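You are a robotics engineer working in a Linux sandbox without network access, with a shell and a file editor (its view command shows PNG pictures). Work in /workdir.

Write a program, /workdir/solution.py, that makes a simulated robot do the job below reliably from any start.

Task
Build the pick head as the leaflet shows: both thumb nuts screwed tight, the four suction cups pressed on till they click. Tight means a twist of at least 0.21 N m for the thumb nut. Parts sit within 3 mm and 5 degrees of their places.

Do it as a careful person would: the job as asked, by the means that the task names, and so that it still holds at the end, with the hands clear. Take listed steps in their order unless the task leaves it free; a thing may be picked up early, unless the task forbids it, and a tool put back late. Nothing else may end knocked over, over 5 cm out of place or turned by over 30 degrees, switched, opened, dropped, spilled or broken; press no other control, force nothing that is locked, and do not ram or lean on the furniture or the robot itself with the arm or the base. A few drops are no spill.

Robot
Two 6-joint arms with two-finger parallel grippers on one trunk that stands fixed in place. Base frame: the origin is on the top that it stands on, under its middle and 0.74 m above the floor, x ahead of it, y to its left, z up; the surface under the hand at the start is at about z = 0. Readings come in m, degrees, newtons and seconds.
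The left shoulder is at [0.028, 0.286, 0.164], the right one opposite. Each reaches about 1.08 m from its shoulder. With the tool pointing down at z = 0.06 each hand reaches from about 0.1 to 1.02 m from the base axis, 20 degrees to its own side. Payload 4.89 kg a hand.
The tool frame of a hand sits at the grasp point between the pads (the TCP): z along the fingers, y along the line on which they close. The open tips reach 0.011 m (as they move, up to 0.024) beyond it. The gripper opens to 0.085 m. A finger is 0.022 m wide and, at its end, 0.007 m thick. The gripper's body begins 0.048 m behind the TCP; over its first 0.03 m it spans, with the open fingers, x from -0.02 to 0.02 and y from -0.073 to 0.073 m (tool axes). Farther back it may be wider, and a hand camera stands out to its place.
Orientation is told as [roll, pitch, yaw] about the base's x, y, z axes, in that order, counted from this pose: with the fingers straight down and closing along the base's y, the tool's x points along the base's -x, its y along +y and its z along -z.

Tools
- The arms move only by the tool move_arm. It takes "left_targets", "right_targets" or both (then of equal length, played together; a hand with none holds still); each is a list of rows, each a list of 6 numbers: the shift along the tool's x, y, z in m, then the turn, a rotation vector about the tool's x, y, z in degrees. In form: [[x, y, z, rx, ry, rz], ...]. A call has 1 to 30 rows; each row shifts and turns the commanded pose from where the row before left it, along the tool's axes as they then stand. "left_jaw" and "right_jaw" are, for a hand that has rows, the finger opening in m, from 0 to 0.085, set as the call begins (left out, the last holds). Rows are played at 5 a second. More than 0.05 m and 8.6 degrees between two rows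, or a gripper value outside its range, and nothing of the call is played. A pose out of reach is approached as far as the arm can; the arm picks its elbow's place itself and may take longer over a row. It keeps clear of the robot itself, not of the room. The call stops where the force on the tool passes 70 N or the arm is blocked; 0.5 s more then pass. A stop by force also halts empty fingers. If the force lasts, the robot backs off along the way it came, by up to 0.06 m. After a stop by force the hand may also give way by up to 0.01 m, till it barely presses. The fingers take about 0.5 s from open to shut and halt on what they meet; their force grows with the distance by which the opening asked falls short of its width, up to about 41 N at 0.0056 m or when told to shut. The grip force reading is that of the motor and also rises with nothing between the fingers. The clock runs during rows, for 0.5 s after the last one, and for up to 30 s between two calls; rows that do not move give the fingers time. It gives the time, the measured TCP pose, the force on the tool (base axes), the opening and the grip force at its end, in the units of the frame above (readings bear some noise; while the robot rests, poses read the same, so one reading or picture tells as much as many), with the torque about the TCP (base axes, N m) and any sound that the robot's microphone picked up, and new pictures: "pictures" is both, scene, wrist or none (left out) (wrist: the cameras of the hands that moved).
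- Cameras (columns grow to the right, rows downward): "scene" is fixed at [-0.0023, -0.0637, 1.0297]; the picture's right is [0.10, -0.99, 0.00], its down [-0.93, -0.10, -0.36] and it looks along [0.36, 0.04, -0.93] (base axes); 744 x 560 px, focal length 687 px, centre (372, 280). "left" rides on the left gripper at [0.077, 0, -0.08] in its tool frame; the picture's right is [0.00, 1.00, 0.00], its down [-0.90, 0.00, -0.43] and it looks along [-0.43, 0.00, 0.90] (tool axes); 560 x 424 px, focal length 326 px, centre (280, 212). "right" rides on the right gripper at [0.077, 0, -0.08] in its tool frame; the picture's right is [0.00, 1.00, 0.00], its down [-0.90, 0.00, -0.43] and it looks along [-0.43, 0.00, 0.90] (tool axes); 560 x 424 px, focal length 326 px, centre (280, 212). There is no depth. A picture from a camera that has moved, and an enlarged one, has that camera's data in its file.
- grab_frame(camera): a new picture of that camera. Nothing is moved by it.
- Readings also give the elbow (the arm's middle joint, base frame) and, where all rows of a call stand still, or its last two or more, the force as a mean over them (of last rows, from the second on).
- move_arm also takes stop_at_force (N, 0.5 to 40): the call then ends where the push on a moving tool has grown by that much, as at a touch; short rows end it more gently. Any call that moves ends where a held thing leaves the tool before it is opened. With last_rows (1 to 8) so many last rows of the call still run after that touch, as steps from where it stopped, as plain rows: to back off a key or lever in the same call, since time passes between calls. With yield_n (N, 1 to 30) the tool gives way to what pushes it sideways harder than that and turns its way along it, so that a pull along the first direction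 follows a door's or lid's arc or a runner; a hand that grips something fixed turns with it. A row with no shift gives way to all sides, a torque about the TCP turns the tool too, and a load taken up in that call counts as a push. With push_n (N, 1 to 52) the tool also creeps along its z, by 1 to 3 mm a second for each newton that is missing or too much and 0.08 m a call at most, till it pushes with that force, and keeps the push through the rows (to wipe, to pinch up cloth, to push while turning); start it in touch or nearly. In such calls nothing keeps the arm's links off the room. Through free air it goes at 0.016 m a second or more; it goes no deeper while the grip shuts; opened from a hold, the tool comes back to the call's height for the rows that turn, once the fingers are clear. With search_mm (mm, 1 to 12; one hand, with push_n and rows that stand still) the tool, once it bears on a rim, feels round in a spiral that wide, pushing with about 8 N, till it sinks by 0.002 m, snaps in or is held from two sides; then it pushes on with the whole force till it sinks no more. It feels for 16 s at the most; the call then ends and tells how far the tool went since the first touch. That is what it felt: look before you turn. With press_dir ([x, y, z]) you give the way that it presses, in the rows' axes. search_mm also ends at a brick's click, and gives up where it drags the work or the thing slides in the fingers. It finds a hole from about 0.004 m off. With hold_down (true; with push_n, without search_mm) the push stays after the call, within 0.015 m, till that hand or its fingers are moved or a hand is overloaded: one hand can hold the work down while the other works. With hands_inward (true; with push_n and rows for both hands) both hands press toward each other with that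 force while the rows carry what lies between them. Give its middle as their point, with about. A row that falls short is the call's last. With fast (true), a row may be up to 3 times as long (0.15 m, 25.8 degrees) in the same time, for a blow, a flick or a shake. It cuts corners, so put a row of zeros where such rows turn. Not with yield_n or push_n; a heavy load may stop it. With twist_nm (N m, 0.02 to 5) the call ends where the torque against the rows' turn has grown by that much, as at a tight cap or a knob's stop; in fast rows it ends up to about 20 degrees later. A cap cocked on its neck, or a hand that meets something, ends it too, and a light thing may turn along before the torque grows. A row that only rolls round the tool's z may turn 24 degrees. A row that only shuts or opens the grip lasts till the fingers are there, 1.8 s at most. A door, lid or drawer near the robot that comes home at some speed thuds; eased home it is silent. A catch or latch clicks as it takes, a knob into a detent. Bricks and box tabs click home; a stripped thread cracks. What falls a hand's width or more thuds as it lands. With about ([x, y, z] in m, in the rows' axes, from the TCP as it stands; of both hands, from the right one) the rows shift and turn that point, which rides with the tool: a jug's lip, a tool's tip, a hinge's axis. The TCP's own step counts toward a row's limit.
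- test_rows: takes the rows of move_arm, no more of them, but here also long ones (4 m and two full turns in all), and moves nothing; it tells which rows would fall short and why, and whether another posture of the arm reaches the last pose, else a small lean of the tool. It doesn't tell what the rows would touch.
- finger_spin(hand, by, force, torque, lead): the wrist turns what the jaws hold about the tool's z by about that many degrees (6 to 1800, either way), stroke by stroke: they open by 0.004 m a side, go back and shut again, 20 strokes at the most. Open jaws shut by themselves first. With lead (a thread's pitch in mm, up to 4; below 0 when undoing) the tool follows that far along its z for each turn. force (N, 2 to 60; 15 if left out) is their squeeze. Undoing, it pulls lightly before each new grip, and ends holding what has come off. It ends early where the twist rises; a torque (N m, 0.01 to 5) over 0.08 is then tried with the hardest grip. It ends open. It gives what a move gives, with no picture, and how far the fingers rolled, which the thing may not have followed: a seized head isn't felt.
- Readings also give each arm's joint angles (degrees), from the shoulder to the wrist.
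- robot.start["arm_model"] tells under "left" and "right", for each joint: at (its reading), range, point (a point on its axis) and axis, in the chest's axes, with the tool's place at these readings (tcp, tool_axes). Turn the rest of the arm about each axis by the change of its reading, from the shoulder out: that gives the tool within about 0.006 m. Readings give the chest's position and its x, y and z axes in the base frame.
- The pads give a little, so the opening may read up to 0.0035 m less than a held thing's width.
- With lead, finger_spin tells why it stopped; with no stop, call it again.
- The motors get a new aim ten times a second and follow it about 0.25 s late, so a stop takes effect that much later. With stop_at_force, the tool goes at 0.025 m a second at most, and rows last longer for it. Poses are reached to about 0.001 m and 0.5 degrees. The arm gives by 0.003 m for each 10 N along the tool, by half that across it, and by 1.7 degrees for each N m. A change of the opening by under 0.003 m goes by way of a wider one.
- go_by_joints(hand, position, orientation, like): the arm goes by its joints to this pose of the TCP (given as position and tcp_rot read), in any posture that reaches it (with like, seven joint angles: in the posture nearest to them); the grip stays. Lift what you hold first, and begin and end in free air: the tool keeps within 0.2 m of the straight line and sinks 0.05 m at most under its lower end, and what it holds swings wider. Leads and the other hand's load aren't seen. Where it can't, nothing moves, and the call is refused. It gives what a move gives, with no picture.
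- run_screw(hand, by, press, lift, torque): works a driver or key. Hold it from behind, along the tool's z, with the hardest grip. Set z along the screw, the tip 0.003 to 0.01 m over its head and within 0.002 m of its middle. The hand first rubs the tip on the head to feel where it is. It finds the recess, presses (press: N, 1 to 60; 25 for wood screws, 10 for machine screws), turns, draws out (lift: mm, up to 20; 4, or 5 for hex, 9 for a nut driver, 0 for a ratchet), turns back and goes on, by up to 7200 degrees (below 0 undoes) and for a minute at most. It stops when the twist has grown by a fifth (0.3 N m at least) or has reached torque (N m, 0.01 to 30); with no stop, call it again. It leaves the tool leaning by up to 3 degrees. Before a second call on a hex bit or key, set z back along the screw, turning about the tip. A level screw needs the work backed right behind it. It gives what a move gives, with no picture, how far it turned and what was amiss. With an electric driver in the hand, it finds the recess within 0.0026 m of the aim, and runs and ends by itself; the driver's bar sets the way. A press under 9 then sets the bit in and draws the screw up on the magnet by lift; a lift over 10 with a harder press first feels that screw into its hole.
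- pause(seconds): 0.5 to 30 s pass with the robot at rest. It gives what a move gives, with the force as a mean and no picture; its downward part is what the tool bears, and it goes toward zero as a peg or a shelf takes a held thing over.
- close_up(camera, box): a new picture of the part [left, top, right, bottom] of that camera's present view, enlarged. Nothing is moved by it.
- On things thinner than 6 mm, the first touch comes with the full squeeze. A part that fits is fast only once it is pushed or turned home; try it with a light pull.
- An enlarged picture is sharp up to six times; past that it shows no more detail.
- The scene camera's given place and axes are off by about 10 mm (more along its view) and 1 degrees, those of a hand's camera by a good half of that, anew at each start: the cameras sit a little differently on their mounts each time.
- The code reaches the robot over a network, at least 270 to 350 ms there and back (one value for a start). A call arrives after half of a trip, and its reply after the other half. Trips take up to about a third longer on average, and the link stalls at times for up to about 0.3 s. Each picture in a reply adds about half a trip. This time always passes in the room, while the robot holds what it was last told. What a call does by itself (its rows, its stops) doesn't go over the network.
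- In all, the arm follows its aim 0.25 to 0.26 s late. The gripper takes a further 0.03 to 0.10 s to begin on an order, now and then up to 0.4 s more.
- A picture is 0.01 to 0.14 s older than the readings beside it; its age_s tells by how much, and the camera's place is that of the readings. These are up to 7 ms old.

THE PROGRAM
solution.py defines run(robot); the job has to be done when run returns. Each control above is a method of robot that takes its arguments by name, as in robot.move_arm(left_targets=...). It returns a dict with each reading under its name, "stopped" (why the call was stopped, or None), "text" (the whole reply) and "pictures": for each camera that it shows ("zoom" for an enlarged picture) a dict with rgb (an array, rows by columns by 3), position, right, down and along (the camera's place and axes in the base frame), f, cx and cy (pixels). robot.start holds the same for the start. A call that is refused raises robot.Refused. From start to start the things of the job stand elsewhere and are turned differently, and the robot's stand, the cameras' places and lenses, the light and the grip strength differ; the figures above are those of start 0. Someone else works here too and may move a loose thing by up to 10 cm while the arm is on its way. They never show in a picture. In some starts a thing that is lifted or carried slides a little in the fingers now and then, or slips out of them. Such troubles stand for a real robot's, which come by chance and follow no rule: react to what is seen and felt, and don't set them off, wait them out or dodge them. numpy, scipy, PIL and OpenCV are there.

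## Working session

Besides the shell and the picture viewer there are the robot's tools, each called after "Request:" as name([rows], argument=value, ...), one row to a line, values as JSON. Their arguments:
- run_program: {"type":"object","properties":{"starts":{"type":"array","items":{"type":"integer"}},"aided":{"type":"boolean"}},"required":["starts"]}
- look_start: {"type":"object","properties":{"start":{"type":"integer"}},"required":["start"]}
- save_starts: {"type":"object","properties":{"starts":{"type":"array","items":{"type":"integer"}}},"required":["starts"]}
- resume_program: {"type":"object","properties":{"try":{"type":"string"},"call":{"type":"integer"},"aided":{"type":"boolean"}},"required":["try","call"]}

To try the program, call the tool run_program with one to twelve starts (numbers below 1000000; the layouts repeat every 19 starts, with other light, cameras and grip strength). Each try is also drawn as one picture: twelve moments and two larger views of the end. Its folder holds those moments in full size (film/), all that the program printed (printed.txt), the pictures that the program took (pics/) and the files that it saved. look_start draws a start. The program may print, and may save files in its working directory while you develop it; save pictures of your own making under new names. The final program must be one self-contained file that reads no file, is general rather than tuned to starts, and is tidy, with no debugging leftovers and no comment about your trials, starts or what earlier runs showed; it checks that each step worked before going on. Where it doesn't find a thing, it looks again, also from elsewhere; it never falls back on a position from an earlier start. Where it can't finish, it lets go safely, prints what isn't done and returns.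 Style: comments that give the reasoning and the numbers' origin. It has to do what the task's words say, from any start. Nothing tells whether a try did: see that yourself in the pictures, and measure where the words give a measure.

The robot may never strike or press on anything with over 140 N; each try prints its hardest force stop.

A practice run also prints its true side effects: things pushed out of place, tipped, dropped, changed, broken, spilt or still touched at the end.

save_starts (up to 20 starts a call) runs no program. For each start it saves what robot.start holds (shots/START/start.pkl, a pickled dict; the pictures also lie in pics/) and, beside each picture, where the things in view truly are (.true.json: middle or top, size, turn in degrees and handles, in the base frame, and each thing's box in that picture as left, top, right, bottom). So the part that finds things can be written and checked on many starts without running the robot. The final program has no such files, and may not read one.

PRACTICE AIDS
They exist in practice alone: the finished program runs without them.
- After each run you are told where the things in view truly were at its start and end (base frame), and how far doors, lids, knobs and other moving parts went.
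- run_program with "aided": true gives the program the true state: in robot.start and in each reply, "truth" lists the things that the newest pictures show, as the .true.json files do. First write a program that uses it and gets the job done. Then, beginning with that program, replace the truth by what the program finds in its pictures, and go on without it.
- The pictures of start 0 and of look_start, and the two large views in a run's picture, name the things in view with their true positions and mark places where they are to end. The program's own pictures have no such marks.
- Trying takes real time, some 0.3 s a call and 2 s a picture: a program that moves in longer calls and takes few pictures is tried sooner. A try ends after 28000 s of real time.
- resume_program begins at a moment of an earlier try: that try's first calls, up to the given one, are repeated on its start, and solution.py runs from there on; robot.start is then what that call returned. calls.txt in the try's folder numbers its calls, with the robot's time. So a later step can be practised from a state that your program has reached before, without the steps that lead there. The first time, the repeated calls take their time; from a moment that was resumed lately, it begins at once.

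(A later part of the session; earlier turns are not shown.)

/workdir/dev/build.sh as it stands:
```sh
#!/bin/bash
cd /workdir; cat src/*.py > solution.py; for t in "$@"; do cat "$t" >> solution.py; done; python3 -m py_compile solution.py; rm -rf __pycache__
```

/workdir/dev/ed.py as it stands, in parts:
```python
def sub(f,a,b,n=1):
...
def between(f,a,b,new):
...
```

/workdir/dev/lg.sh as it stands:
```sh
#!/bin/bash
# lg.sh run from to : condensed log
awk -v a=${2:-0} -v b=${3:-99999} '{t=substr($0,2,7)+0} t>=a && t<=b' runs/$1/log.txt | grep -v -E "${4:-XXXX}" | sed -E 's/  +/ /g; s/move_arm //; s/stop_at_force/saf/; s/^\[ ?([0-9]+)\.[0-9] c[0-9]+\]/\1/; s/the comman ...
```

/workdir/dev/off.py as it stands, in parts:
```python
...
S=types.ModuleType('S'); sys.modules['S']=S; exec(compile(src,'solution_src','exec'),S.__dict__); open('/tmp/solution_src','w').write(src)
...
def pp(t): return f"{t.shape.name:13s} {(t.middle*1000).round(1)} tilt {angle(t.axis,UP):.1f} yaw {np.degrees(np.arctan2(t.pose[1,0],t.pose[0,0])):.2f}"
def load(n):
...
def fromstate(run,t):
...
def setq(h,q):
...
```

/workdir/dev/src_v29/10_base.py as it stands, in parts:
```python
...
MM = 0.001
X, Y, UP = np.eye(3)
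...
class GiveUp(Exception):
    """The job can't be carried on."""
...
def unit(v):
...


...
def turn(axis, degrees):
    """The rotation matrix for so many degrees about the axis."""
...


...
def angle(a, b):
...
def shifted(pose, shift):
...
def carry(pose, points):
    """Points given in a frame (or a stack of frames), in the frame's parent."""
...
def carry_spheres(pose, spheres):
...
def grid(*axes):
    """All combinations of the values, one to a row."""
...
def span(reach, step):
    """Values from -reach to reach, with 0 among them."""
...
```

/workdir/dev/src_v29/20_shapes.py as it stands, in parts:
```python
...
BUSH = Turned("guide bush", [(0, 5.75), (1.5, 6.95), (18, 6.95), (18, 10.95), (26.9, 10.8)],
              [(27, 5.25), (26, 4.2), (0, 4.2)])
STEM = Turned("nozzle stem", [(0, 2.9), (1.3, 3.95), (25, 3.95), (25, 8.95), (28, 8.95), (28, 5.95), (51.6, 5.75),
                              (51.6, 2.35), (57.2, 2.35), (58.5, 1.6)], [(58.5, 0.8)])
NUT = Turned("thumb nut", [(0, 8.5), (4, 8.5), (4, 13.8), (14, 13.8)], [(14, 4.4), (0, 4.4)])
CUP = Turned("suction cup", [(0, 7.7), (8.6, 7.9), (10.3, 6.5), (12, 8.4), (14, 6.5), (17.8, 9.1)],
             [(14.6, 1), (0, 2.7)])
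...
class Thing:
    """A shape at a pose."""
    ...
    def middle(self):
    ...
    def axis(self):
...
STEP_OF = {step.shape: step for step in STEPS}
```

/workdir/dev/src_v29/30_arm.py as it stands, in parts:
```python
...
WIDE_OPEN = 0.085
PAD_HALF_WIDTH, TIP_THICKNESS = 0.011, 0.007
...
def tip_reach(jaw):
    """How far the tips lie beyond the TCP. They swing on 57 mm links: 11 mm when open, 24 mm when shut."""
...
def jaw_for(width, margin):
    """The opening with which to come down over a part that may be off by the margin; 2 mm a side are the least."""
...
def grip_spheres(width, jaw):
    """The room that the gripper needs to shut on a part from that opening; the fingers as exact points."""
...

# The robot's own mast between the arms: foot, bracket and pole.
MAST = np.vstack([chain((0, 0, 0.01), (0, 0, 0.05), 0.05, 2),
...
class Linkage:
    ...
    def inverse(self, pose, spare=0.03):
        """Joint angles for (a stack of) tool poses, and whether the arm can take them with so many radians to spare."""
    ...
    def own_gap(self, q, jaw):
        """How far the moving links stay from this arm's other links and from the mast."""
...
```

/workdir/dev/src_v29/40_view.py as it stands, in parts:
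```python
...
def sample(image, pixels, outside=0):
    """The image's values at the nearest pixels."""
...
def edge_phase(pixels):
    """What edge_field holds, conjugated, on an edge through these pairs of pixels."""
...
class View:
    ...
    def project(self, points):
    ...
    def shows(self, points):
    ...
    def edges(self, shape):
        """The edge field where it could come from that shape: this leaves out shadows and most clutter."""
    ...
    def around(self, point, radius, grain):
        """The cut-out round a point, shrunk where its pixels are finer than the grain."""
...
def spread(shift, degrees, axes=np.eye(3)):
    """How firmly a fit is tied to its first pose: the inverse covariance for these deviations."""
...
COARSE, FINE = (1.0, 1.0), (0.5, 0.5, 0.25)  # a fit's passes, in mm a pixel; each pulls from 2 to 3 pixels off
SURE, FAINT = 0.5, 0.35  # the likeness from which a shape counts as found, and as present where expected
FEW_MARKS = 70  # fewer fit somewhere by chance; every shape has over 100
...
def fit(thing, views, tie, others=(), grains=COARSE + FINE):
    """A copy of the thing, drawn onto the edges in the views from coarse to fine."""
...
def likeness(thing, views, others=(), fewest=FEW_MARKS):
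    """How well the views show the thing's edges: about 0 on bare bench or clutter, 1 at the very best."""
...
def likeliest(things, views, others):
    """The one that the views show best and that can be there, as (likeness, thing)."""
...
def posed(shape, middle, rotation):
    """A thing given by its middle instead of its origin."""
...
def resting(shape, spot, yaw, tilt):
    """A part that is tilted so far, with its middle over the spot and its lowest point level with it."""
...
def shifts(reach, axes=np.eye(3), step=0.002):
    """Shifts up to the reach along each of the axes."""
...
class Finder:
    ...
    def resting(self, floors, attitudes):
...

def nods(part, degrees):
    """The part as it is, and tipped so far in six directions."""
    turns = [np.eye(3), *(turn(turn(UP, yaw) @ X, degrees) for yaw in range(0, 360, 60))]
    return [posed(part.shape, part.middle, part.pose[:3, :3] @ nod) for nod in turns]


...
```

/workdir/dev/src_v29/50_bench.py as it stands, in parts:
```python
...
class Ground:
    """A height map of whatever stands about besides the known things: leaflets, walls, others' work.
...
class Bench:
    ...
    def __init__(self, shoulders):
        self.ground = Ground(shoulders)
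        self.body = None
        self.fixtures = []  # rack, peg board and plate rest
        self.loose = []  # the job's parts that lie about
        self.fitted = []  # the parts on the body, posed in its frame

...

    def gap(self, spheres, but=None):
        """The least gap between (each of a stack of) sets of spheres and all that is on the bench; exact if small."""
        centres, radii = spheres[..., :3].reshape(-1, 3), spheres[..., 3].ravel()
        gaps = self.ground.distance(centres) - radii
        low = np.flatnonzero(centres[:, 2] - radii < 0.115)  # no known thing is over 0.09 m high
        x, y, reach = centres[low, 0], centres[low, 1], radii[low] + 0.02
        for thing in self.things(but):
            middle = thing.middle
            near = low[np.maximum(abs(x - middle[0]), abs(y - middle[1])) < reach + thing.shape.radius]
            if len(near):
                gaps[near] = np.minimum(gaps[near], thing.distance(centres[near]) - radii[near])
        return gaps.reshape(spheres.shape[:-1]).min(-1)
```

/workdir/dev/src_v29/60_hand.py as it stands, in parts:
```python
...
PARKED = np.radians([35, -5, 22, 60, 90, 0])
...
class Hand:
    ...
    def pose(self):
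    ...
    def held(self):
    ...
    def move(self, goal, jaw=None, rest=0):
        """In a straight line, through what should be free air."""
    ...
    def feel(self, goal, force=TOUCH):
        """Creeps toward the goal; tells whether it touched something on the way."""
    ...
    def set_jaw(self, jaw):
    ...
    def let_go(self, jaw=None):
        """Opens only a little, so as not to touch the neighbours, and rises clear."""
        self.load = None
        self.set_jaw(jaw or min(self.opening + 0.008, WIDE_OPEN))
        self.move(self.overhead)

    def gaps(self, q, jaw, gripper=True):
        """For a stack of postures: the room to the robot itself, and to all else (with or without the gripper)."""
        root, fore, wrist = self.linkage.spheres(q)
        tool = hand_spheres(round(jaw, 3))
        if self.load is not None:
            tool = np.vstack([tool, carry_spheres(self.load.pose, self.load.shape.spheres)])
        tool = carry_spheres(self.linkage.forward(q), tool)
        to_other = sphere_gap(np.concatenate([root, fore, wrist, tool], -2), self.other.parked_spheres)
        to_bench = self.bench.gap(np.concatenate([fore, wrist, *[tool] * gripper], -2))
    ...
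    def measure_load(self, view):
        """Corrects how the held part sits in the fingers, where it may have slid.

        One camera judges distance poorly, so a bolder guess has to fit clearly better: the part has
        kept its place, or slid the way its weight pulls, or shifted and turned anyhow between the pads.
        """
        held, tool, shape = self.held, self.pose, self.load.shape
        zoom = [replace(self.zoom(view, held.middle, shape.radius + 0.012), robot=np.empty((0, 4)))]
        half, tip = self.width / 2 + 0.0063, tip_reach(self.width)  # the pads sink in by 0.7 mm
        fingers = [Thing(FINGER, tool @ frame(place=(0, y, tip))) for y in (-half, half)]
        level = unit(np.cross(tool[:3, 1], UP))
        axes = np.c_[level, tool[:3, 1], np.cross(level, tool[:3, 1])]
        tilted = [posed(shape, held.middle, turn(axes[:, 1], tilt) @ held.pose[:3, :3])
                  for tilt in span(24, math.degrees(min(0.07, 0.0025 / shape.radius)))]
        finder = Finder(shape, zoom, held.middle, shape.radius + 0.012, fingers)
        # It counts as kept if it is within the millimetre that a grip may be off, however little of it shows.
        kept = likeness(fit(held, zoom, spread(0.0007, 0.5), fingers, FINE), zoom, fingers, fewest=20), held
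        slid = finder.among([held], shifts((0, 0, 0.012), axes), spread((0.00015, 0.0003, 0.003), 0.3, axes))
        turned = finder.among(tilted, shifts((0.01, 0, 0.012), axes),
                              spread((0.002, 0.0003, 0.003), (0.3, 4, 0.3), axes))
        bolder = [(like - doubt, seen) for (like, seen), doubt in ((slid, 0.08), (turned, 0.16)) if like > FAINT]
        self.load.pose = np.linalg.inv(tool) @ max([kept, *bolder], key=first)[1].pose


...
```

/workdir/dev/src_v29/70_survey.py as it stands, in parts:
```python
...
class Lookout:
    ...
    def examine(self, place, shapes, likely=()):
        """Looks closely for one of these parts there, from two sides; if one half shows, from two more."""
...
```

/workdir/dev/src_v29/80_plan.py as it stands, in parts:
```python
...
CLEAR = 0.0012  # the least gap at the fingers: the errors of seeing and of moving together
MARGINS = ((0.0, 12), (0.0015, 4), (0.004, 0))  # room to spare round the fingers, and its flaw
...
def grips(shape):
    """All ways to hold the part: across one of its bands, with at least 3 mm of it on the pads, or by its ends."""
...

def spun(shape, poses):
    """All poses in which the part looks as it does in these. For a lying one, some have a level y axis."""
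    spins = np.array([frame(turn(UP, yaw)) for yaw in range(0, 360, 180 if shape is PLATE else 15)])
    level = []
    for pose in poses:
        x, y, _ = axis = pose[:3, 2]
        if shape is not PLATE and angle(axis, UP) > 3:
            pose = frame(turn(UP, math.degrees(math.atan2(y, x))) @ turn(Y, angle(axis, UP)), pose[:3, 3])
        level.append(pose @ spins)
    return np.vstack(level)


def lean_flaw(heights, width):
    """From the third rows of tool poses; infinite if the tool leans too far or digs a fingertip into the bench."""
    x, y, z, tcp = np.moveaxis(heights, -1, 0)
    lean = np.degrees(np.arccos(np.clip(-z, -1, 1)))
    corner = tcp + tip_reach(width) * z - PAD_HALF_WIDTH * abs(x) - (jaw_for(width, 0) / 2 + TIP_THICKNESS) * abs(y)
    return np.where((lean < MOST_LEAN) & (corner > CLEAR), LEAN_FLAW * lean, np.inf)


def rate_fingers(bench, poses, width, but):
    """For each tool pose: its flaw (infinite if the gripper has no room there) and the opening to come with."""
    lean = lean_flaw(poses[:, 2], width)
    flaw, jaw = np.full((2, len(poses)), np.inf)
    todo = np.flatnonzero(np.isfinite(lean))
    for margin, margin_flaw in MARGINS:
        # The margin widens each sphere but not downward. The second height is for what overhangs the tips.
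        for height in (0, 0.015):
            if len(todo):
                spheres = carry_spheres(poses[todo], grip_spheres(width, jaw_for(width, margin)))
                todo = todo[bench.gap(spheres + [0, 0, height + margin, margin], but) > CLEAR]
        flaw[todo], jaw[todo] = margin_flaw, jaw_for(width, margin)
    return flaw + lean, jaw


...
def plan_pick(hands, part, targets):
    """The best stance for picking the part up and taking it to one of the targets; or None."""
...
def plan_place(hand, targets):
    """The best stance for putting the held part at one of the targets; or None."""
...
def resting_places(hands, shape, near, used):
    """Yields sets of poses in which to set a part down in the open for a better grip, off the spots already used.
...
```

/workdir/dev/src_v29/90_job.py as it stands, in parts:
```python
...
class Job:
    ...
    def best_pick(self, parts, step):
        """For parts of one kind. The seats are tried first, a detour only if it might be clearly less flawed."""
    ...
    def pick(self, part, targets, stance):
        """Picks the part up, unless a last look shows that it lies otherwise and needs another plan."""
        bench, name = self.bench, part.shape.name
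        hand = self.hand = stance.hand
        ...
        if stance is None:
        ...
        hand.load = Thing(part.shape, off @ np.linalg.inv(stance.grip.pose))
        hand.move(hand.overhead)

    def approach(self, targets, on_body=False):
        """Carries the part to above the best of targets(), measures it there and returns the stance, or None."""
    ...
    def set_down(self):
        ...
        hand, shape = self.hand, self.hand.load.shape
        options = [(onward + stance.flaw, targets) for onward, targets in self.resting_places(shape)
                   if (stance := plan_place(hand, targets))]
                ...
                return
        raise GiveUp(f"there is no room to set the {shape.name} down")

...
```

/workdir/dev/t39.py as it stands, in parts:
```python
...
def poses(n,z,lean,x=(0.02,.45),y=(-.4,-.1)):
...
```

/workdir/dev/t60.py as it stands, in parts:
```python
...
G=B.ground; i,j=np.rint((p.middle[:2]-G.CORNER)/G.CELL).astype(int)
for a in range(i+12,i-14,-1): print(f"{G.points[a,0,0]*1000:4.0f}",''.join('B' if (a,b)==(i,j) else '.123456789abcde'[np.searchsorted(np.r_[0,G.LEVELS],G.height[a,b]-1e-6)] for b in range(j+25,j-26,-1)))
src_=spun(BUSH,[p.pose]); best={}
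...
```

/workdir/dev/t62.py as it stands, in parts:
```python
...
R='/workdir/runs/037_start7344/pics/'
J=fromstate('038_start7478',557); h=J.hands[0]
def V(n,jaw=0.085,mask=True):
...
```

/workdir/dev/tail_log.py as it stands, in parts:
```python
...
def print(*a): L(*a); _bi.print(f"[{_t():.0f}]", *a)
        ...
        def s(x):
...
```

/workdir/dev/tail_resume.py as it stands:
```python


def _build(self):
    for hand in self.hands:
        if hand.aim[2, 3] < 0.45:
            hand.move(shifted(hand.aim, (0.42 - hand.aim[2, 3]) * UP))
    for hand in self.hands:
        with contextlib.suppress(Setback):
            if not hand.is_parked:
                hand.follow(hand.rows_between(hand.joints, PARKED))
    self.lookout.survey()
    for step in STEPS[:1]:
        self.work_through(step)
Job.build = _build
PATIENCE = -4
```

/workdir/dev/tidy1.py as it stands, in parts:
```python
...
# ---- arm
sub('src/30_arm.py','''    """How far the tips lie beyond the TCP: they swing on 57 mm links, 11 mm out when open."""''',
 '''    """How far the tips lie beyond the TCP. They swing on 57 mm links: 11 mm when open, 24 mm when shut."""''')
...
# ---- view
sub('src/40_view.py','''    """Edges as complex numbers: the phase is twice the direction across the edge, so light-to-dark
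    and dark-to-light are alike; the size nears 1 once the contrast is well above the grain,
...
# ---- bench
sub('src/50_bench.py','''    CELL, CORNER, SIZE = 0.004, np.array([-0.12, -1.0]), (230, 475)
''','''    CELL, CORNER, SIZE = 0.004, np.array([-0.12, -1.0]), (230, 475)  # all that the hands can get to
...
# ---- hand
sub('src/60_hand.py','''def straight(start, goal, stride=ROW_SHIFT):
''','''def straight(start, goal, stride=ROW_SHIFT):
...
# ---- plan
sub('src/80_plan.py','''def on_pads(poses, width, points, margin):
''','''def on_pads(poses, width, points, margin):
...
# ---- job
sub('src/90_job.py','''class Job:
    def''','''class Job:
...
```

```bash
cd /workdir/dev; cat > e30.py <<'EOF'
from ed import *
sub('src/40_view.py','''def nods(part, degrees):''','''def sift(guesses, moves, view, others, count):
    """The best few of the guesses, each shifted by its best move. Slower than a Finder, but heeds what is hidden."""
    shape, options = guesses[0].shape, []
    cut = view.around(guesses[0].middle, shape.radius + abs(moves).max(), 0.5 * MM)
    field = cut.edges(shape)
    for guess in guesses:
        marks = carry(guess.pose, cut.marks(guess, others))
        scores = (sample(field, cut.project(marks[:, 0] + moves[:, None])) @ edge_phase(cut.project(marks))).real
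        options.append((scores.max() / max(len(marks), FEW_MARKS), shifted(guess.pose, moves[scores.argmax()])))
    return [Thing(shape, pose) for _, pose in sorted(options, key=first)[-count:]]


def nods(part, degrees):''')
between('src/60_hand.py','''        tilted = [posed(shape, held.middle''','''        self.load.pose = np.linalg.inv(tool)''','''
        def best_fit(guesses, shift, degrees):
            fits = [fit(guess, zoom, spread(shift, degrees, axes), fingers, FINE) for guess in guesses]
            return likeliest(fits, zoom, fingers)

        # It counts as kept if it is within the millimetre that a grip may be off, however little of it shows.
        kept = likeness(fit(held, zoom, spread(0.0007, 0.5), fingers, FINE), zoom, fingers, fewest=20), held
        slid = best_fit([Thing(shape, shifted(held.pose, move)) for move in shifts((0, 0, 0.012), axes)],
                        (0.0005, 0.0003, 0.002), 0.4)
        tilted = [posed(shape, held.middle, turn(axes[:, 1], tilt) @ held.pose[:3, :3])
                  for tilt in span(24, math.degrees(min(0.05, 0.0012 / shape.radius)))]  # its ends move by 1.2 mm
        turned = best_fit(sift(tilted, shifts((0.01, 0, 0.012), axes, 0.8 * MM), *zoom, fingers, 4),
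                          (0.002, 0.0003, 0.003), (0.3, 4, 0.3))
        bolder = [(like - doubt, seen) for (like, seen), doubt in ((slid, 0.08), (turned, 0.14)) if like > FAINT]
''')
between('src/90_job.py','''        options = [(onward + stance.flaw, targets) for onward''','''        raise GiveUp(f"there is no room to set''','''        for lift in (0, 0.006, 0.012):  # if it has slid up between the pads, it has to drop the last bit
            places = [(onward, shifted(np.array(poses), lift * UP)) for onward, poses in self.resting_places(shape)]
            options = [(onward + stance.flaw, poses) for onward, poses in places if (stance := plan_place(hand, poses))]
            for _, targets in sorted(options, key=first):
                if stance := self.approach(targets.copy):
                    hand.feel(stance.pose)
                    part = Thing(shape, shifted(hand.held.pose, -lift * UP))
                    hand.let_go(stance.jaw)
                    self.detours.append(part.middle)
                    self.lookout.examine(part.middle, [shape], [part])
                    return
''')
# pedestals
sub('src/30_arm.py','''# The robot's own mast''','''# From the axis of an arm's pedestal: where the fingers would touch it, and how near the controller lets them move.
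PEDESTAL, KEEP_OFF = 0.085, 0.105
# The robot's own mast''')
sub('src/50_bench.py','''        self.ground = Ground(shoulders)
''','''        self.ground = Ground(shoulders)
        self.pedestals = np.multiply(shoulders, [1, 1, 0])
''')
sub('src/50_bench.py','''    def gap(self, spheres, but=None):''','''    def off_pedestals(self, poses, jaw):
        """For (each of a stack of) tool poses, how far the corners of the fingertips are from a pedestal's axis."""
        sides = np.outer([-1, 1], [jaw / 2, jaw / 2 + TIP_THICKNESS]).flat
        corners = carry(poses, grid((-PAD_HALF_WIDTH, PAD_HALF_WIDTH), sides, [tip_reach(jaw)])) * [1, 1, 0]
        return np.linalg.norm(corners[..., None, :] - self.pedestals, axis=-1).min((-2, -1))

    def gap(self, spheres, but=None):''')
between('src/80_plan.py','''    lean = lean_flaw(poses[:, 2], width)
    flaw, jaw''','''    return flaw + lean, jaw''','''    def with_room(which, opening, margin):
        # The margin widens each sphere but not downward. The second height is for what overhangs the tips.
        for height in (0, 0.015):
            if len(which):
                spheres = carry_spheres(poses[which], grip_spheres(width, opening))
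                which = which[bench.gap(spheres + [0, 0, height + margin, margin], but) > CLEAR]
        return which

    lean, off = lean_flaw(poses[:, 2], width), bench.off_pedestals(poses, width)
    flaw, jaw = np.full((2, len(poses)), np.inf)
    left = np.flatnonzero(np.isfinite(lean) & (off > PEDESTAL))
    # Wide open, the fingers straddle a pedestal's curve, and the controller doesn't mind their shutting there.
    near = left[off[left] < KEEP_OFF]
    near = with_room(near[bench.off_pedestals(poses[near], WIDE_OPEN) > KEEP_OFF], WIDE_OPEN, 0)
    flaw[near], jaw[near] = MARGINS[0][1], WIDE_OPEN
    for margin, margin_flaw in MARGINS:
        opening = jaw_for(width, margin)
        left = with_room(left, opening, margin)
        allowed = left[bench.off_pedestals(poses[left], opening) > KEEP_OFF]
        flaw[allowed], jaw[allowed] = margin_flaw, opening
''')
sub('src/80_plan.py','todo','left',0)
sub('src/60_hand.py','''        self.set_jaw(jaw or min(self.opening + 0.008, WIDE_OPEN))
        self.move(self.overhead)
''','''        self.set_jaw(jaw or min(self.opening + 0.008, WIDE_OPEN))
        self.rise()

    def rise(self):
        """Goes back up; if the fingers have shut too near a pedestal, only after backing off it."""
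        lack = KEEP_OFF + 0.002 - self.bench.off_pedestals(self.aim, self.opening)
        if lack > 0:
            away = min(self.aim[:3, 3] * [1, 1, 0] - self.bench.pedestals, key=np.linalg.norm)
            self.move(shifted(self.aim, lack * (unit(away) + UP / 2)))
        self.move(self.overhead)
''')
sub('src/90_job.py','hand.move(hand.overhead)','hand.rise()',0)
EOF
python3 e30.py; sed -n '/^def carry/,/^def carry_spheres/p;/^def shifted/,/^def /p' ../src/10_base.py; cat > t67.py <<'EOF'
from off import *
J=fromstate('038_start7478',557); B=J.bench
for h in J.hands: setq(h,PARKED)
p=[p for p in B.loose if p.shape is BUSH][0]; J.spot=p.middle
def show():
    t0=time.time(); b=J.best_pick([p],STEP_OF[BUSH])
    if b: s=b[2]; print(s.hand.name,(s.pose[:3,3]*1000).round(),'lean',round(angle(-s.pose[:3,2],UP)),s.jaw,s.grip.width,round(s.flaw),time.time()-t0)
    else: print(None,time.time()-t0)
show()
src0=open('/workdir/src/80_plan.py').read(); i=src0.index('def spun'); j=src0.index('def lean_flaw')
exec(src0[i:j].replace('else 15','else 5'),S.__dict__); show()
EOF
OMP_NUM_THREADS=1 timeout 500 python3 t67.py; cat mc2.py
```

```text
def shifted(pose, shift):
    moved = pose.copy()
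    moved[..., :3, 3] += shift
    return moved


def nudged(pose, step):
def carry(pose, points):
    """Points given in a frame (or a stack of frames), in the frame's parent."""
    return np.asarray(points) @ np.swapaxes(pose[..., :3, :3], -1, -2) + (
        pose[:3, 3] if pose.ndim == 2 else pose[..., None, :3, 3])


def chain(a, b, radius, count):
    """Spheres (x, y, z, radius) from a to b; the ends may be stacks of points."""
    share = np.linspace(0, 1, count)[:, None]
    centres = np.asarray(a, float)[..., None, :] * (1 - share) + np.asarray(b, float)[..., None, :] * share
    return np.concatenate([centres, np.full(centres.shape[:-1] + (1,), radius)], -1)


def carry_spheres(pose, spheres):
None 2.704477548599243
None 3.608267068862915
"""kinematic Monte Carlo of whole regrip chains: mc2.py seed N layouts..."""
from t14 import *
import os
rng=np.random.default_rng(int(sys.argv[1])); N=int(sys.argv[2])
ATT={BUSH:[0,180,180,77.5,77.5],STEM:[97.7],NUT:[0,180,180,90],CUP:[0,180,180,86,86]}
def rest(shape,xy,yaw,tilt,floor=0):
    t=posed(shape,np.r_[xy,0],turn(UP,yaw)@turn(Y,tilt)); pts=surf(t); t.pose[2,3]+=floor-pts[:,2].min(); return t
def surf(t):
    P=t.shape.profile; z=np.r_[P[:,0],np.linspace(0,P[-1,0],12)]; r=np.r_[P[:,1],np.interp(z[len(P):],*P.T)]
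    return carry(t.pose,np.vstack([ring(a,b,spacing=2*math.pi*a/16)[:,0] for a,b in zip(r,z)]))
def free(B,t):
    p=surf(t); p=p[p[:,2]>.002]; g=B.ground
    return g.aside_of(p)[0].min()>0 and all(o.distance(p).min()>0 for o in B.things() if math.dist(o.middle,t.middle)<o.shape.radius+.04) and np.hypot(p[:,0],p[:,1]).min()>.055 and all(np.hypot(*(p[:,:2]-f).T).min()>.08 for f in FEET)
def dbg(self,goal,jaw):
    ends = np.array([self.joints, goal]); own_room, end_room = self.gaps(ends, jaw); print(self.name,np.degrees(ends).round().tolist(),own_room,end_room)
    poses=self.linkage.forward(ends); in_front = frame(FINGERS_DOWN, (0.36, -0.15 * self.linkage.side, 0))
    for detour, height in itertools.product((False, True), (0.14, 0.2, 0.27, 0.34, 0.42)):
        stops = np.array([poses[0], *[in_front] *2* detour, poses[1]]); stops[:, 2, 3] = np.maximum(stops[:, 2, 3], height)
        q, able = self.linkage.inverse(stops, spare=0); q[:, 5] = ends[:, 5].repeat(1 + detour)
        if not able.all(): print(detour,height,able); continue
        corners = [ends[0], *q, ends[1]]
        legs = [self.rows_between(a, b) for a, b in itertools.pairwise(corners) if abs(a - b).max() > 1e-4]
        print('   ',detour,height,[((self.gaps(l,jaw)[0].min()*1000).round().item(),(self.gaps(l,jaw)[1].min()*1000).round().item()) for l in legs])
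def go(h,s,jaw,log):
    setq(h.other,PARKED); q,a=h.linkage.inverse(np.array([s.hover,s.pose]),spare=.01); r=h.route(q[0],jaw)
    if r is None: log.append('NOROUTE'); h.mishaps.append((q[0],25)); return False
    g=min(h.gaps(r,jaw)[0].min(),h.gaps(q,s.jaw)[0].min())
    if g<.033: log.append(f'gap{g*1000:.0f}')
    if g<.026: log.append('BALK'); h.mishaps.append((q[1],40)); return False
    setq(h,q[0]); return True
res=[]; r2=np.random.default_rng(0)
for n in map(int,sys.argv[3:]):
    J,d=mkjob(n); B=J.bench
    ALL=[Thing(SH[a],b) for a,b in pickle.load(open(f'/workdir/dev/loose{n}.pkl','rb'))]; B.loose=ALL
    B.ground.carve(d['V'],B.things()); order=[p for st in STEPS for p in ALL if p.shape is st.shape]
    k=0
    while k<N:
        i=rng.integers(len(order)); p=order[i]
        if p.shape is PLATE or p.pose[2,3]>.005: continue
        rest_=[o for o in order[i+1:] if o.shape is not p.shape]; B.loose=list(rest_); B.fitted=[]
        for q in order:
            if q is not p and q not in rest_: B.fitted.append(Thing(q.shape,(lambda f:f[rng.integers(len(f))])(B.free_seats(STEP_OF[q.shape]))))
        st=STEP_OF[p.shape]; tilt=rng.choice(ATT[p.shape]); yaw=rng.uniform(0,360); xy=p.middle[:2].copy()
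        if not free(B,rest(p.shape,xy,yaw,tilt)): continue
        dr=(turn(UP,yaw+90+rng.normal(0,30))@X)[:2]; hit=False
        for s in range(int(rng.uniform(5,100)/2)):
            if free(B,rest(p.shape,xy+dr*.002,yaw,tilt)): xy+=dr*.002
            else: hit=True; break
        k+=1; cur=rest(p.shape,xy,yaw,tilt); t0=time.time(); log=[]; ok=False; J.detours=[]; J.deadlocks=9; J.hand=J.hands[0]
        for h in J.hands: h.mishaps=[]; h.load=None; setq(h,PARKED)
        B.loose=rest_+[cur]
        if os.environ.get('ONLY') and f'{n}.{k}' not in os.environ['ONLY'].split(): continue
        for hop in range(7):
            h=J.hand
            if not h.load:
                try: part,T,s=J.choose(st)
                except (Setback,GiveUp): log.append('NONE'); break
                h=J.hand=s.hand; log.append(f"{h.name[0]}w{s.grip.width*1000:.0f}f{s.flaw:.0f}")
                if not go(h,s,WIDE_OPEN,log): continue
                B.loose=list(rest_); h.load=Thing(p.shape,np.linalg.inv(s.grip.pose)); h.width=s.grip.width
            if (pl:=plan_place(h,J.seats(st))) and pl.flaw<60*(1+len(J.detours)):
                if go(h,pl,h.width,log): ok=True; log.append(f'in{pl.flaw:.0f}'); break
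                continue
            o=[(on+pl.flaw,pl) for on,T in J.resting_places(p.shape) if (pl:=plan_place(h,T))]
            if not o: log.append('NOPLACE'); break
            pl=min(o,key=first)[1]
            if not go(h,pl,h.width,log): continue
            new=Thing(p.shape,pl.pose@h.load.pose); h.load=None; J.detours.append(new.middle); a=angle(new.axis,UP)
            cur=rest(p.shape,new.middle[:2]+r2.normal(0,.001,2),math.degrees(math.atan2(new.axis[1],new.axis[0]))+r2.normal(0,2),min(ATT[p.shape],key=lambda x:abs(x-a))); B.loose=rest_+[cur]
            log.append(f'>{a:.0f}@{(cur.middle[:2]*1000).round().astype(int)}f{pl.flaw:.0f}')
        if not ok or os.environ.get('ALL') or any(x[:3] in('NOR','BAL','gap') for x in log) or len(J.detours)>2: print(f'{n}.{k}',p.shape.name[-4:],tilt,(xy*1000).round(),'hit' if hit else '',*log,f'{time.time()-t0:.0f}s','' if ok else '<<<<<<',flush=True)
        res.append(ok)
        if not ok:
            c=cur.middle; x,y=np.meshgrid(np.arange(.1,-.1,-.0006),np.arange(.1,-.1,-.0006),indexing='ij'); P=np.dstack([x+c[0],y+c[1],0*x]); im=np.full(x.shape+(3,),255,np.uint8)
            g=B.ground; ij=np.clip(np.rint((P[...,:2]-g.CORNER)/g.CELL).astype(int),0,np.subtract(g.SIZE,1)); hh=g.height[ij[...,0],ij[...,1]]
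            for z in (.004,.009,.015,.025,.035,.05,.07):
                for o in B.things():
                    if math.dist(o.middle,c)<.25: hh=np.where(o.distance(P+z*UP)<0,np.maximum(hh,z),hh)
            im=cv2.applyColorMap(np.uint8(np.clip(hh/.1,0,1)*255),cv2.COLORMAP_TURBO); im[hh<=.006]=255
            im[np.min([cur.distance(P+z*UP) for z in (.005,.009,.012)],0)<0]=0
            cv2.putText(im,f'{n}.{k}',(5,20),0,.6,(0,0,255),2); cv2.imwrite(f'/tmp/f_{n}.{k}.png',im)
print(np.mean(res),len(res))
```

```bash
cd /workdir/dev; sed -i -E 's/\bleft\b/pending/g' ../src/80_plan.py; cat > t68.py <<'EOF'
from off import *
J=fromstate('038_start7478',602); B=J.bench
for h in J.hands: setq(h,PARKED)
p=[p for p in B.loose if p.shape is BUSH][0]
G=B.ground; i,j=np.rint((p.middle[:2]-G.CORNER)/G.CELL).astype(int)
for a in range(i+48,i+10,-3): print(f"{G.points[a,0,0]*1000:4.0f}",''.join('.123456789abcde'[np.searchsorted(np.r_[0,G.LEVELS],G.height[a,b]-1e-6)] for b in range(j+50,j-20,-1)))
src0=open('/workdir/src/80_plan.py').read(); i=src0.index('def spun'); j=src0.index('def lean_flaw')
exec(src0[i:j].replace('else 15','else 5'),S.__dict__)
src_=S.spun(BUSH,[p.pose]); T={}
for g in grips(BUSH):
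    if g.width<.025: continue
    P=src_@g.pose; lean=np.degrees(np.arccos(-P[:,2,2])); k=(P[:,:3,2]@[-.93,-.36,0]>0.3)&np.isfinite(lean_flaw(P[:,2],g.width))
    if not k.any(): continue
    P=P[k]; lean=lean[k]; off=B.off_pedestals(P,g.width+.004); gap=B.gap(carry_spheres(P,grip_spheres(g.width,g.width+.004)),p)
    h=J.hands[0]; q,able=h.linkage.inverse(P); own=h.linkage.own_gap(q,round(g.width+.012,3))
    for l,o,ga,ow,a,x in zip(lean,off,gap,own,able,P[:,2,0]): T.setdefault((round(l/5)*5,x>0),[]).append((o,ga,ow,a))
for k in sorted(T):
    v=np.array(T[k]); print(k,len(v),'max off,gap,own',(v.max(0)[:3]*1000).round(),'all',((v[:,0]>.105)&(v[:,1]>CLEAR)&(v[:,2]>.005)).sum())
EOF
OMP_NUM_THREADS=1 timeout 500 python3 t68.py
```

```text
 360 1111111111111111234554445555666688888888888997666555544411111111111111
 348 1211111111111111445555577886566666677788877777666661235511111111111111
 336 1111111111111111345556666666889999677777777777777666655431111111111111
 324 1111111111111111233444476766777777778888777877777665544331111111111111
 312 1111211111111111233444455555666668877888888777666555544331111111111111
 300 1113311111111111234544477555886669977777777777666655544331111111111111
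 288 1123311111111111234556677788889999988887777777666655444331111111111111
 276 1123311111111111234456677778899999988888877777666655544331111111111111
 264 1111111111111111233444477858888868888888877777666555544331111111111111
 252 1111211111111111234556667666666667777777777777666666555541111111111111
 240 1111211111111111345556666666666666666666666666666666555541111111111111
 228 1123111111111111333333333333333333333333333333333333333311111111111111
 216 1111111111111111111111111111111111111111111111111111111111111111111111
(20, np.False_) 21 max off,gap,own [104. -14.   1.] all 0
(20, np.True_) 21 max off,gap,own [104.   5. -29.] all 0
(25, np.False_) 13 max off,gap,own [100. -22.  12.] all 0
(25, np.True_) 13 max off,gap,own [100.   4. -18.] all 0
(30, np.False_) 71 max off,gap,own [100.   4.  26.] all 0
(30, np.True_) 71 max off,gap,own [100.   4.  -3.] all 0
(35, np.False_) 28 max off,gap,own [100.   1.  29.] all 0
(35, np.True_) 28 max off,gap,own [100.   1.   5.] all 0
(40, np.False_) 20 max off,gap,own [99. -6. 28.] all 0
(40, np.True_) 20 max off,gap,own [99. -6. 18.] all 0
(45, np.False_) 15 max off,gap,own [100. -24.  29.] all 0
(45, np.True_) 15 max off,gap,own [100. -16.  29.] all 0
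(50, np.False_) 14 max off,gap,own [101. -24.  30.] all 0
(50, np.True_) 14 max off,gap,own [101. -19.  30.] all 0
(55, np.False_) 15 max off,gap,own [102. -27.  31.] all 0
(55, np.True_) 15 max off,gap,own [102. -27.  31.] all 0
(60, np.False_) 16 max off,gap,own [104. -38.  32.] all 0
(60, np.True_) 16 max off,gap,own [104. -38.  32.] all 0
```

```bash
cd /workdir; diff -r dev/src_v29 src | head -220; awk 'length>120' src/*.py; W=150 dev/lg.sh 029_start699 280 330 'spot ' | head; grep -n "" runs/029_start699/calls.txt | sed -n 100,112p | tr '\n' ';'; ls runs/029_start699
```

```text
diff -r dev/src_v29/30_arm.py src/30_arm.py
60a61,62
> # From the axis of an arm's pedestal: where the fingers would touch it, and how near the controller lets them move.
> PEDESTAL, KEEP_OFF = 0.085, 0.105
diff -r dev/src_v29/40_view.py src/40_view.py
356a357,368
> def sift(guesses, moves, view, others, count):
>     """The best few of the guesses, each shifted by its best move. Slower than a Finder, but heeds what is hidden."""
>     shape, options = guesses[0].shape, []
>     cut = view.around(guesses[0].middle, shape.radius + abs(moves).max(), 0.5 * MM)
>     field = cut.edges(shape)
>     for guess in guesses:
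>         marks = carry(guess.pose, cut.marks(guess, others))
>         scores = (sample(field, cut.project(marks[:, 0] + moves[:, None])) @ edge_phase(cut.project(marks))).real
>         options.append((scores.max() / max(len(marks), FEW_MARKS), shifted(guess.pose, moves[scores.argmax()])))
>     return [Thing(shape, pose) for _, pose in sorted(options, key=first)[-count:]]
> 
> 
diff -r dev/src_v29/50_bench.py src/50_bench.py
77a78
>         self.pedestals = np.multiply(shoulders, [1, 1, 0])
130a132,137
> 
>     def off_pedestals(self, poses, jaw):
>         """For (each of a stack of) tool poses, how far the corners of the fingertips are from a pedestal's axis."""
>         sides = np.outer([-1, 1], [jaw / 2, jaw / 2 + TIP_THICKNESS]).flat
>         corners = carry(poses, grid((-PAD_HALF_WIDTH, PAD_HALF_WIDTH), sides, [tip_reach(jaw)])) * [1, 1, 0]
>         return np.linalg.norm(corners[..., None, :] - self.pedestals, axis=-1).min((-2, -1))
diff -r dev/src_v29/60_hand.py src/60_hand.py
143a144,151
>         self.rise()
> 
>     def rise(self):
>         """Goes back up; if the fingers have shut too near a pedestal, only after backing off it."""
>         lack = KEEP_OFF + 0.002 - self.bench.off_pedestals(self.aim, self.opening)
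>         if lack > 0:
>             away = min(self.aim[:3, 3] * [1, 1, 0] - self.bench.pedestals, key=np.linalg.norm)
>             self.move(shifted(self.aim, lack * (unit(away) + UP / 2)))
276,278c284,288
<         tilted = [posed(shape, held.middle, turn(axes[:, 1], tilt) @ held.pose[:3, :3])
<                   for tilt in span(24, math.degrees(min(0.07, 0.0025 / shape.radius)))]
<         finder = Finder(shape, zoom, held.middle, shape.radius + 0.012, fingers)
---
> 
>         def best_fit(guesses, shift, degrees):
>             fits = [fit(guess, zoom, spread(shift, degrees, axes), fingers, FINE) for guess in guesses]
>             return likeliest(fits, zoom, fingers)
> 
281,284c291,297
<         slid = finder.among([held], shifts((0, 0, 0.012), axes), spread((0.00015, 0.0003, 0.003), 0.3, axes))
<         turned = finder.among(tilted, shifts((0.01, 0, 0.012), axes),
<                               spread((0.002, 0.0003, 0.003), (0.3, 4, 0.3), axes))
<         bolder = [(like - doubt, seen) for (like, seen), doubt in ((slid, 0.08), (turned, 0.16)) if like > FAINT]
---
>         slid = best_fit([Thing(shape, shifted(held.pose, move)) for move in shifts((0, 0, 0.012), axes)],
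>                         (0.0005, 0.0003, 0.002), 0.4)
>         tilted = [posed(shape, held.middle, turn(axes[:, 1], tilt) @ held.pose[:3, :3])
>                   for tilt in span(24, math.degrees(min(0.05, 0.0012 / shape.radius)))]  # its ends move by 1.2 mm
>         turned = best_fit(sift(tilted, shifts((0.01, 0, 0.012), axes, 0.8 * MM), *zoom, fingers, 4),
>                           (0.002, 0.0003, 0.003), (0.3, 4, 0.3))
>         bolder = [(like - doubt, seen) for (like, seen), doubt in ((slid, 0.08), (turned, 0.14)) if like > FAINT]
diff -r dev/src_v29/80_plan.py src/80_plan.py
101,104c101
<     lean = lean_flaw(poses[:, 2], width)
<     flaw, jaw = np.full((2, len(poses)), np.inf)
<     todo = np.flatnonzero(np.isfinite(lean))
<     for margin, margin_flaw in MARGINS:
---
>     def with_room(which, opening, margin):
107,110c104,120
<             if len(todo):
<                 spheres = carry_spheres(poses[todo], grip_spheres(width, jaw_for(width, margin)))
<                 todo = todo[bench.gap(spheres + [0, 0, height + margin, margin], but) > CLEAR]
<         flaw[todo], jaw[todo] = margin_flaw, jaw_for(width, margin)
---
>             if len(which):
>                 spheres = carry_spheres(poses[which], grip_spheres(width, opening))
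>                 which = which[bench.gap(spheres + [0, 0, height + margin, margin], but) > CLEAR]
>         return which
> 
>     lean, off = lean_flaw(poses[:, 2], width), bench.off_pedestals(poses, width)
>     flaw, jaw = np.full((2, len(poses)), np.inf)
>     pending = np.flatnonzero(np.isfinite(lean) & (off > PEDESTAL))
>     # Wide open, the fingers straddle a pedestal's curve, and the controller doesn't mind their shutting there.
>     near = pending[off[pending] < KEEP_OFF]
>     near = with_room(near[bench.off_pedestals(poses[near], WIDE_OPEN) > KEEP_OFF], WIDE_OPEN, 0)
>     flaw[near], jaw[near] = MARGINS[0][1], WIDE_OPEN
>     for margin, margin_flaw in MARGINS:
>         opening = jaw_for(width, margin)
>         pending = with_room(pending, opening, margin)
>         allowed = pending[bench.off_pedestals(poses[pending], opening) > KEEP_OFF]
>         flaw[allowed], jaw[allowed] = margin_flaw, opening
118,121c128,131
<     todo = np.flatnonzero(np.isfinite(flaw))
<     if len(todo):
<         own_gap, hover_gap = hand.gaps(q[1, todo], WIDE_OPEN)
<         low_gap, arm_gap = hand.gaps(q[0, todo], jaw_for(width, 0.004), gripper=False)
---
>     pending = np.flatnonzero(np.isfinite(flaw))
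>     if len(pending):
>         own_gap, hover_gap = hand.gaps(q[1, pending], WIDE_OPEN)
>         low_gap, arm_gap = hand.gaps(q[0, pending], jaw_for(width, 0.004), gripper=False)
123c133
<         flaw[todo] += np.where((own_gap > 0.005) & (hover_gap > 0) & (arm_gap > 0.008), crowding(own_gap), np.inf)
---
>         flaw[pending] += np.where((own_gap > 0.005) & (hover_gap > 0) & (arm_gap > 0.008), crowding(own_gap), np.inf)
diff -r dev/src_v29/90_job.py src/90_job.py
154c154
<         hand.move(hand.overhead)
---
>         hand.rise()
238,247c238,248
<         options = [(onward + stance.flaw, targets) for onward, targets in self.resting_places(shape)
<                    if (stance := plan_place(hand, targets))]
<         for _, targets in sorted(options, key=first):
<             if stance := self.approach(targets.copy):
<                 hand.feel(stance.pose)
<                 part = hand.held
<                 hand.let_go(stance.jaw)
<                 self.detours.append(part.middle)
<                 self.lookout.examine(part.middle, [shape], [part])
<                 return
---
>         for lift in (0, 0.006, 0.012):  # if it has slid up between the pads, it has to drop the last bit
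>             places = [(onward, shifted(np.array(poses), lift * UP)) for onward, poses in self.resting_places(shape)]
>             options = [(onward + stance.flaw, poses) for onward, poses in places if (stance := plan_place(hand, poses))]
>             for _, targets in sorted(options, key=first):
>                 if stance := self.approach(targets.copy):
>                     hand.feel(stance.pose)
>                     part = Thing(shape, shifted(hand.held.pose, -lift * UP))
>                     hand.let_go(stance.jaw)
>                     self.detours.append(part.middle)
>                     self.lookout.examine(part.middle, [shape], [part])
>                     return
276c277
<         hand.move(hand.overhead)
---
>         hand.rise()
293 #10 search bush [132.4 358.5 9.4] t78.0 L0.78
293 pick bush [346. 278.5 13.4] t0.0 right [346. 278. 37.] lean0 jaw34 f3 w22 gf0
298 #11 _rck/recheck bush [346. 279.1 13.4] t0.0 d[0.1 0.6] -0.0 L0.93 
302 r {'saf': 6} at [346.3 278.9 36.8] [-0.1, -0.1, -67.4] op34.1 F[0.4, -1.0, -0.1] T-0.01
306 r {'right_jaw': 0.0} at [346.4 278.9 37. ] [0.0, -0.1, -67.4] op22.2 F[-0.5, -0.6, 0.9] T0.03
308 insert
311 #12 load bush [228.7 -50.8 103.4] t0.3 d[ 0. -0. 0.] 0.0 L0.74
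311 #13 approach/track_body body [230. 5.1 35.5] t0.0 d[-0.1 0.1] 0.0 L0.99 
314 r {'saf': 6} at [230.2 -50.2 72. ] [-0.1, 0.2, -89.8] op22.2 F[-1.0, -0.9, -0.8] T0.02 stopped in row 3 (right hand): the force on the tool change
316 r {'saf': 12} at [230.3 -48.7 63.4] [0.1, -0.4, -90.3] op22.2 F[-1.1, -0.7, 0.1] T0.01
100:100 279.4 s move_arm;101:101 279.7 s grab_frame;102:102 285.5 s move_arm;103:103 285.8 s grab_frame;104:104 286.3 s close_up;105:105 293.5 s move_arm;106:106 293.8 s grab_frame;107:107 294.3 s close_up;108:108 298.7 s move_arm;109:109 299.0 s grab_frame;110:110 299.4 s close_up;111:111 302.0 s move_arm;112:112 306.2 s move_arm;calls.txt
events.pkl
film.png
log.txt
printed.txt
solution.py
state231.pkl
state263.pkl
state380.pkl
state403.pkl
state425.pkl
state445.pkl
state466.pkl
state486.pkl
state507.pkl
state528.pkl
state549.pkl
state569.pkl
state590.pkl
state610.pkl
state631.pkl
state652.pkl
state673.pkl
state694.pkl
state715.pkl
state735.pkl
state756.pkl
state777.pkl
state798.pkl
state819.pkl
```

```bash
cd /workdir/dev; cat > t69.py <<'EOF'
from off import *
for run,t in (('029_start699',380),('032_start2497',int(sorted(glob.glob('/workdir/runs/032_start2497/state*'))[-1][-7:-4]))):
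    J=fromstate(run,t); B=J.bench
    for h in J.hands: setq(h,PARKED)
    ps=[p for p in B.loose if p.shape is BUSH]; p=min(ps,key=lambda p:math.dist(p.middle[:2],(.06,.42))); J.spot=p.middle
    t0=time.time(); b=J.best_pick([p],STEP_OF[BUSH]); print(pp(p),p.axis)
    if b: s=b[2]; print(s.hand.name,(s.pose[:3,3]*1000).round(),'lean',round(angle(-s.pose[:3,2],UP)),s.jaw,s.grip.width,round(s.flaw),time.time()-t0)
    else: print(None,time.time()-t0)
EOF
OMP_NUM_THREADS=1 timeout 500 python3 t69.py; sed -i '/^PATIENCE/d' tail_resume.py; echo "PATIENCE = 0" >> tail_resume.py; cd ..; dev/build.sh dev/tail_resume.py dev/tail_log.py
cd dev; sed -i "s/if g<.026: log.append('BALK')/if g<.012: log.append('BALK')/" mc2.py; (OMP_NUM_THREADS=1 nohup timeout 900 python3 mc2.py 77 8 0 1 2 3 4 7 10 11 16 17 18 > /tmp/mc_new.txt 2>&1 &)
```

```text
guide bush    [132.4 358.5   9.4] tilt 78.0 yaw -96.61 [-0.1126 -0.9716  0.2079]
None 1.141711711883545
guide bush    [141.8 411.6   8.9] tilt 81.5 yaw -143.28 [-0.829  -0.5395  0.1472]
None 0.6508805751800537
```

```bash
cd /workdir/dev; cat > t70.py <<'EOF'
from off import *
J=fromstate('029_start699',380); B=J.bench
for h in J.hands: setq(h,PARKED)
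p=min([p for p in B.loose if p.shape is BUSH],key=lambda p:math.dist(p.middle[:2],(.06,.42)))
src_=spun(BUSH,[p.pose]); T={}
for g in grips(BUSH):
    P=src_@g.pose; k=np.isfinite(lean_flaw(P[:,2],g.width))&(B.off_pedestals(P,g.width)>.08)&(B.off_pedestals(P,.085)>.095)
    if not k.any(): continue
    P=P[k]; gap=B.gap(carry_spheres(P,grip_spheres(g.width,.085)),p)
    for Q,ga in zip(P,gap): T.setdefault((round(g.width*1000),round(angle(-Q[:3,2],UP)/15)*15),[]).append((B.off_pedestals(Q,.085),B.off_pedestals(Q,g.width),ga))
for k in sorted(T): print(k,len(T[k]),(np.array(max(T[k]))*1000).round(1))
# how near can an upright or lying part be?
rng=np.random.default_rng(0); B.loose.remove(p); import os
for r in (90,96,102,110,118):
    res=[]
    for n in range(10):
        sh=(BUSH,CUP,NUT,STEM,BUSH)[n%5]; tilt=(78,0,0,98,0,78,86,0,0,78)[n]; a=rng.uniform(0,75)
        q=resting(sh,np.array([.06,-.42,0])+r*MM*turn(UP,a)@X,rng.uniform(0,360) if sh is not STEM else a+90,tilt)
        keep=B.loose; B.loose=[o for o in keep if o.middle[1]>0]+[q]; J.spot=q.middle
        T=[t for _,ts in J.resting_places(sh) for t in ts][::3]; s=plan_pick(J.hands,q,T); B.loose=keep
        res.append(f"{sh.name[-4:]}{tilt}:"+('-' if s is None else f"{s.hand.name[0]}j{s.jaw*1000:.0f}f{s.flaw:.0f}"))
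    print(r,*res,flush=True)
EOF
OMP_NUM_THREADS=1 timeout 400 python3 t70.py; cat /tmp/mc_new.txt
```

```text
(32, 0) 6 [97.5 92.2  2. ]
(32, 15) 14 [98.2 92.  -2.5]
90 bush78:-  cup0:-  nut0:- stem98:- bush0:- bush78:-  cup86:-  nut0:- stem0:lj85f132 bush78:-
96 bush78:-  cup0:lj85f96  nut0:- stem98:- bush0:lj85f81 bush78:rj85f107  cup86:-  nut0:- stem0:lj85f96 bush78:-
102 bush78:-  cup0:lj85f68  nut0:lj85f70 stem98:rj85f83 bush0:lj85f62 bush78:lj85f151  cup86:-  nut0:lj85f67 stem0:lj85f70 bush78:-
110 bush78:rj34f36  cup0:lj30f36  nut0:lj40f35 stem98:lj85f52 bush0:lj85f38 bush78:-  cup86:lj85f66  nut0:rj40f35 stem0:lj24f35 bush78:rj85f83
118 bush78:lj34f119  cup0:lj30f28  nut0:lj40f25 stem98:rj70f32 bush0:lj34f15 bush78:lj26f47  cup86:lj30f28  nut0:lj40f23 stem0:rj24f29 bush78:lj44f147
3.6 bush 180.0 [313. 424.]  rw14f138 gap17 >78@[201  19]f88 rw22f20 gap20 in4 2s 
3.7 bush 77.5 [224. 348.]  rw22f48 gap29 in9 3s 
4.1 bush 77.5 [ 96. 323.]  rw27f221 gap5 BALK rw27f262 gap5 BALK rw27f302 gap5 BALK rw27f342 gap5 BALK rw27f381 gap5 BALK rw27f422 gap5 BALK rw27f462 gap5 BALK 12s <<<<<<
```

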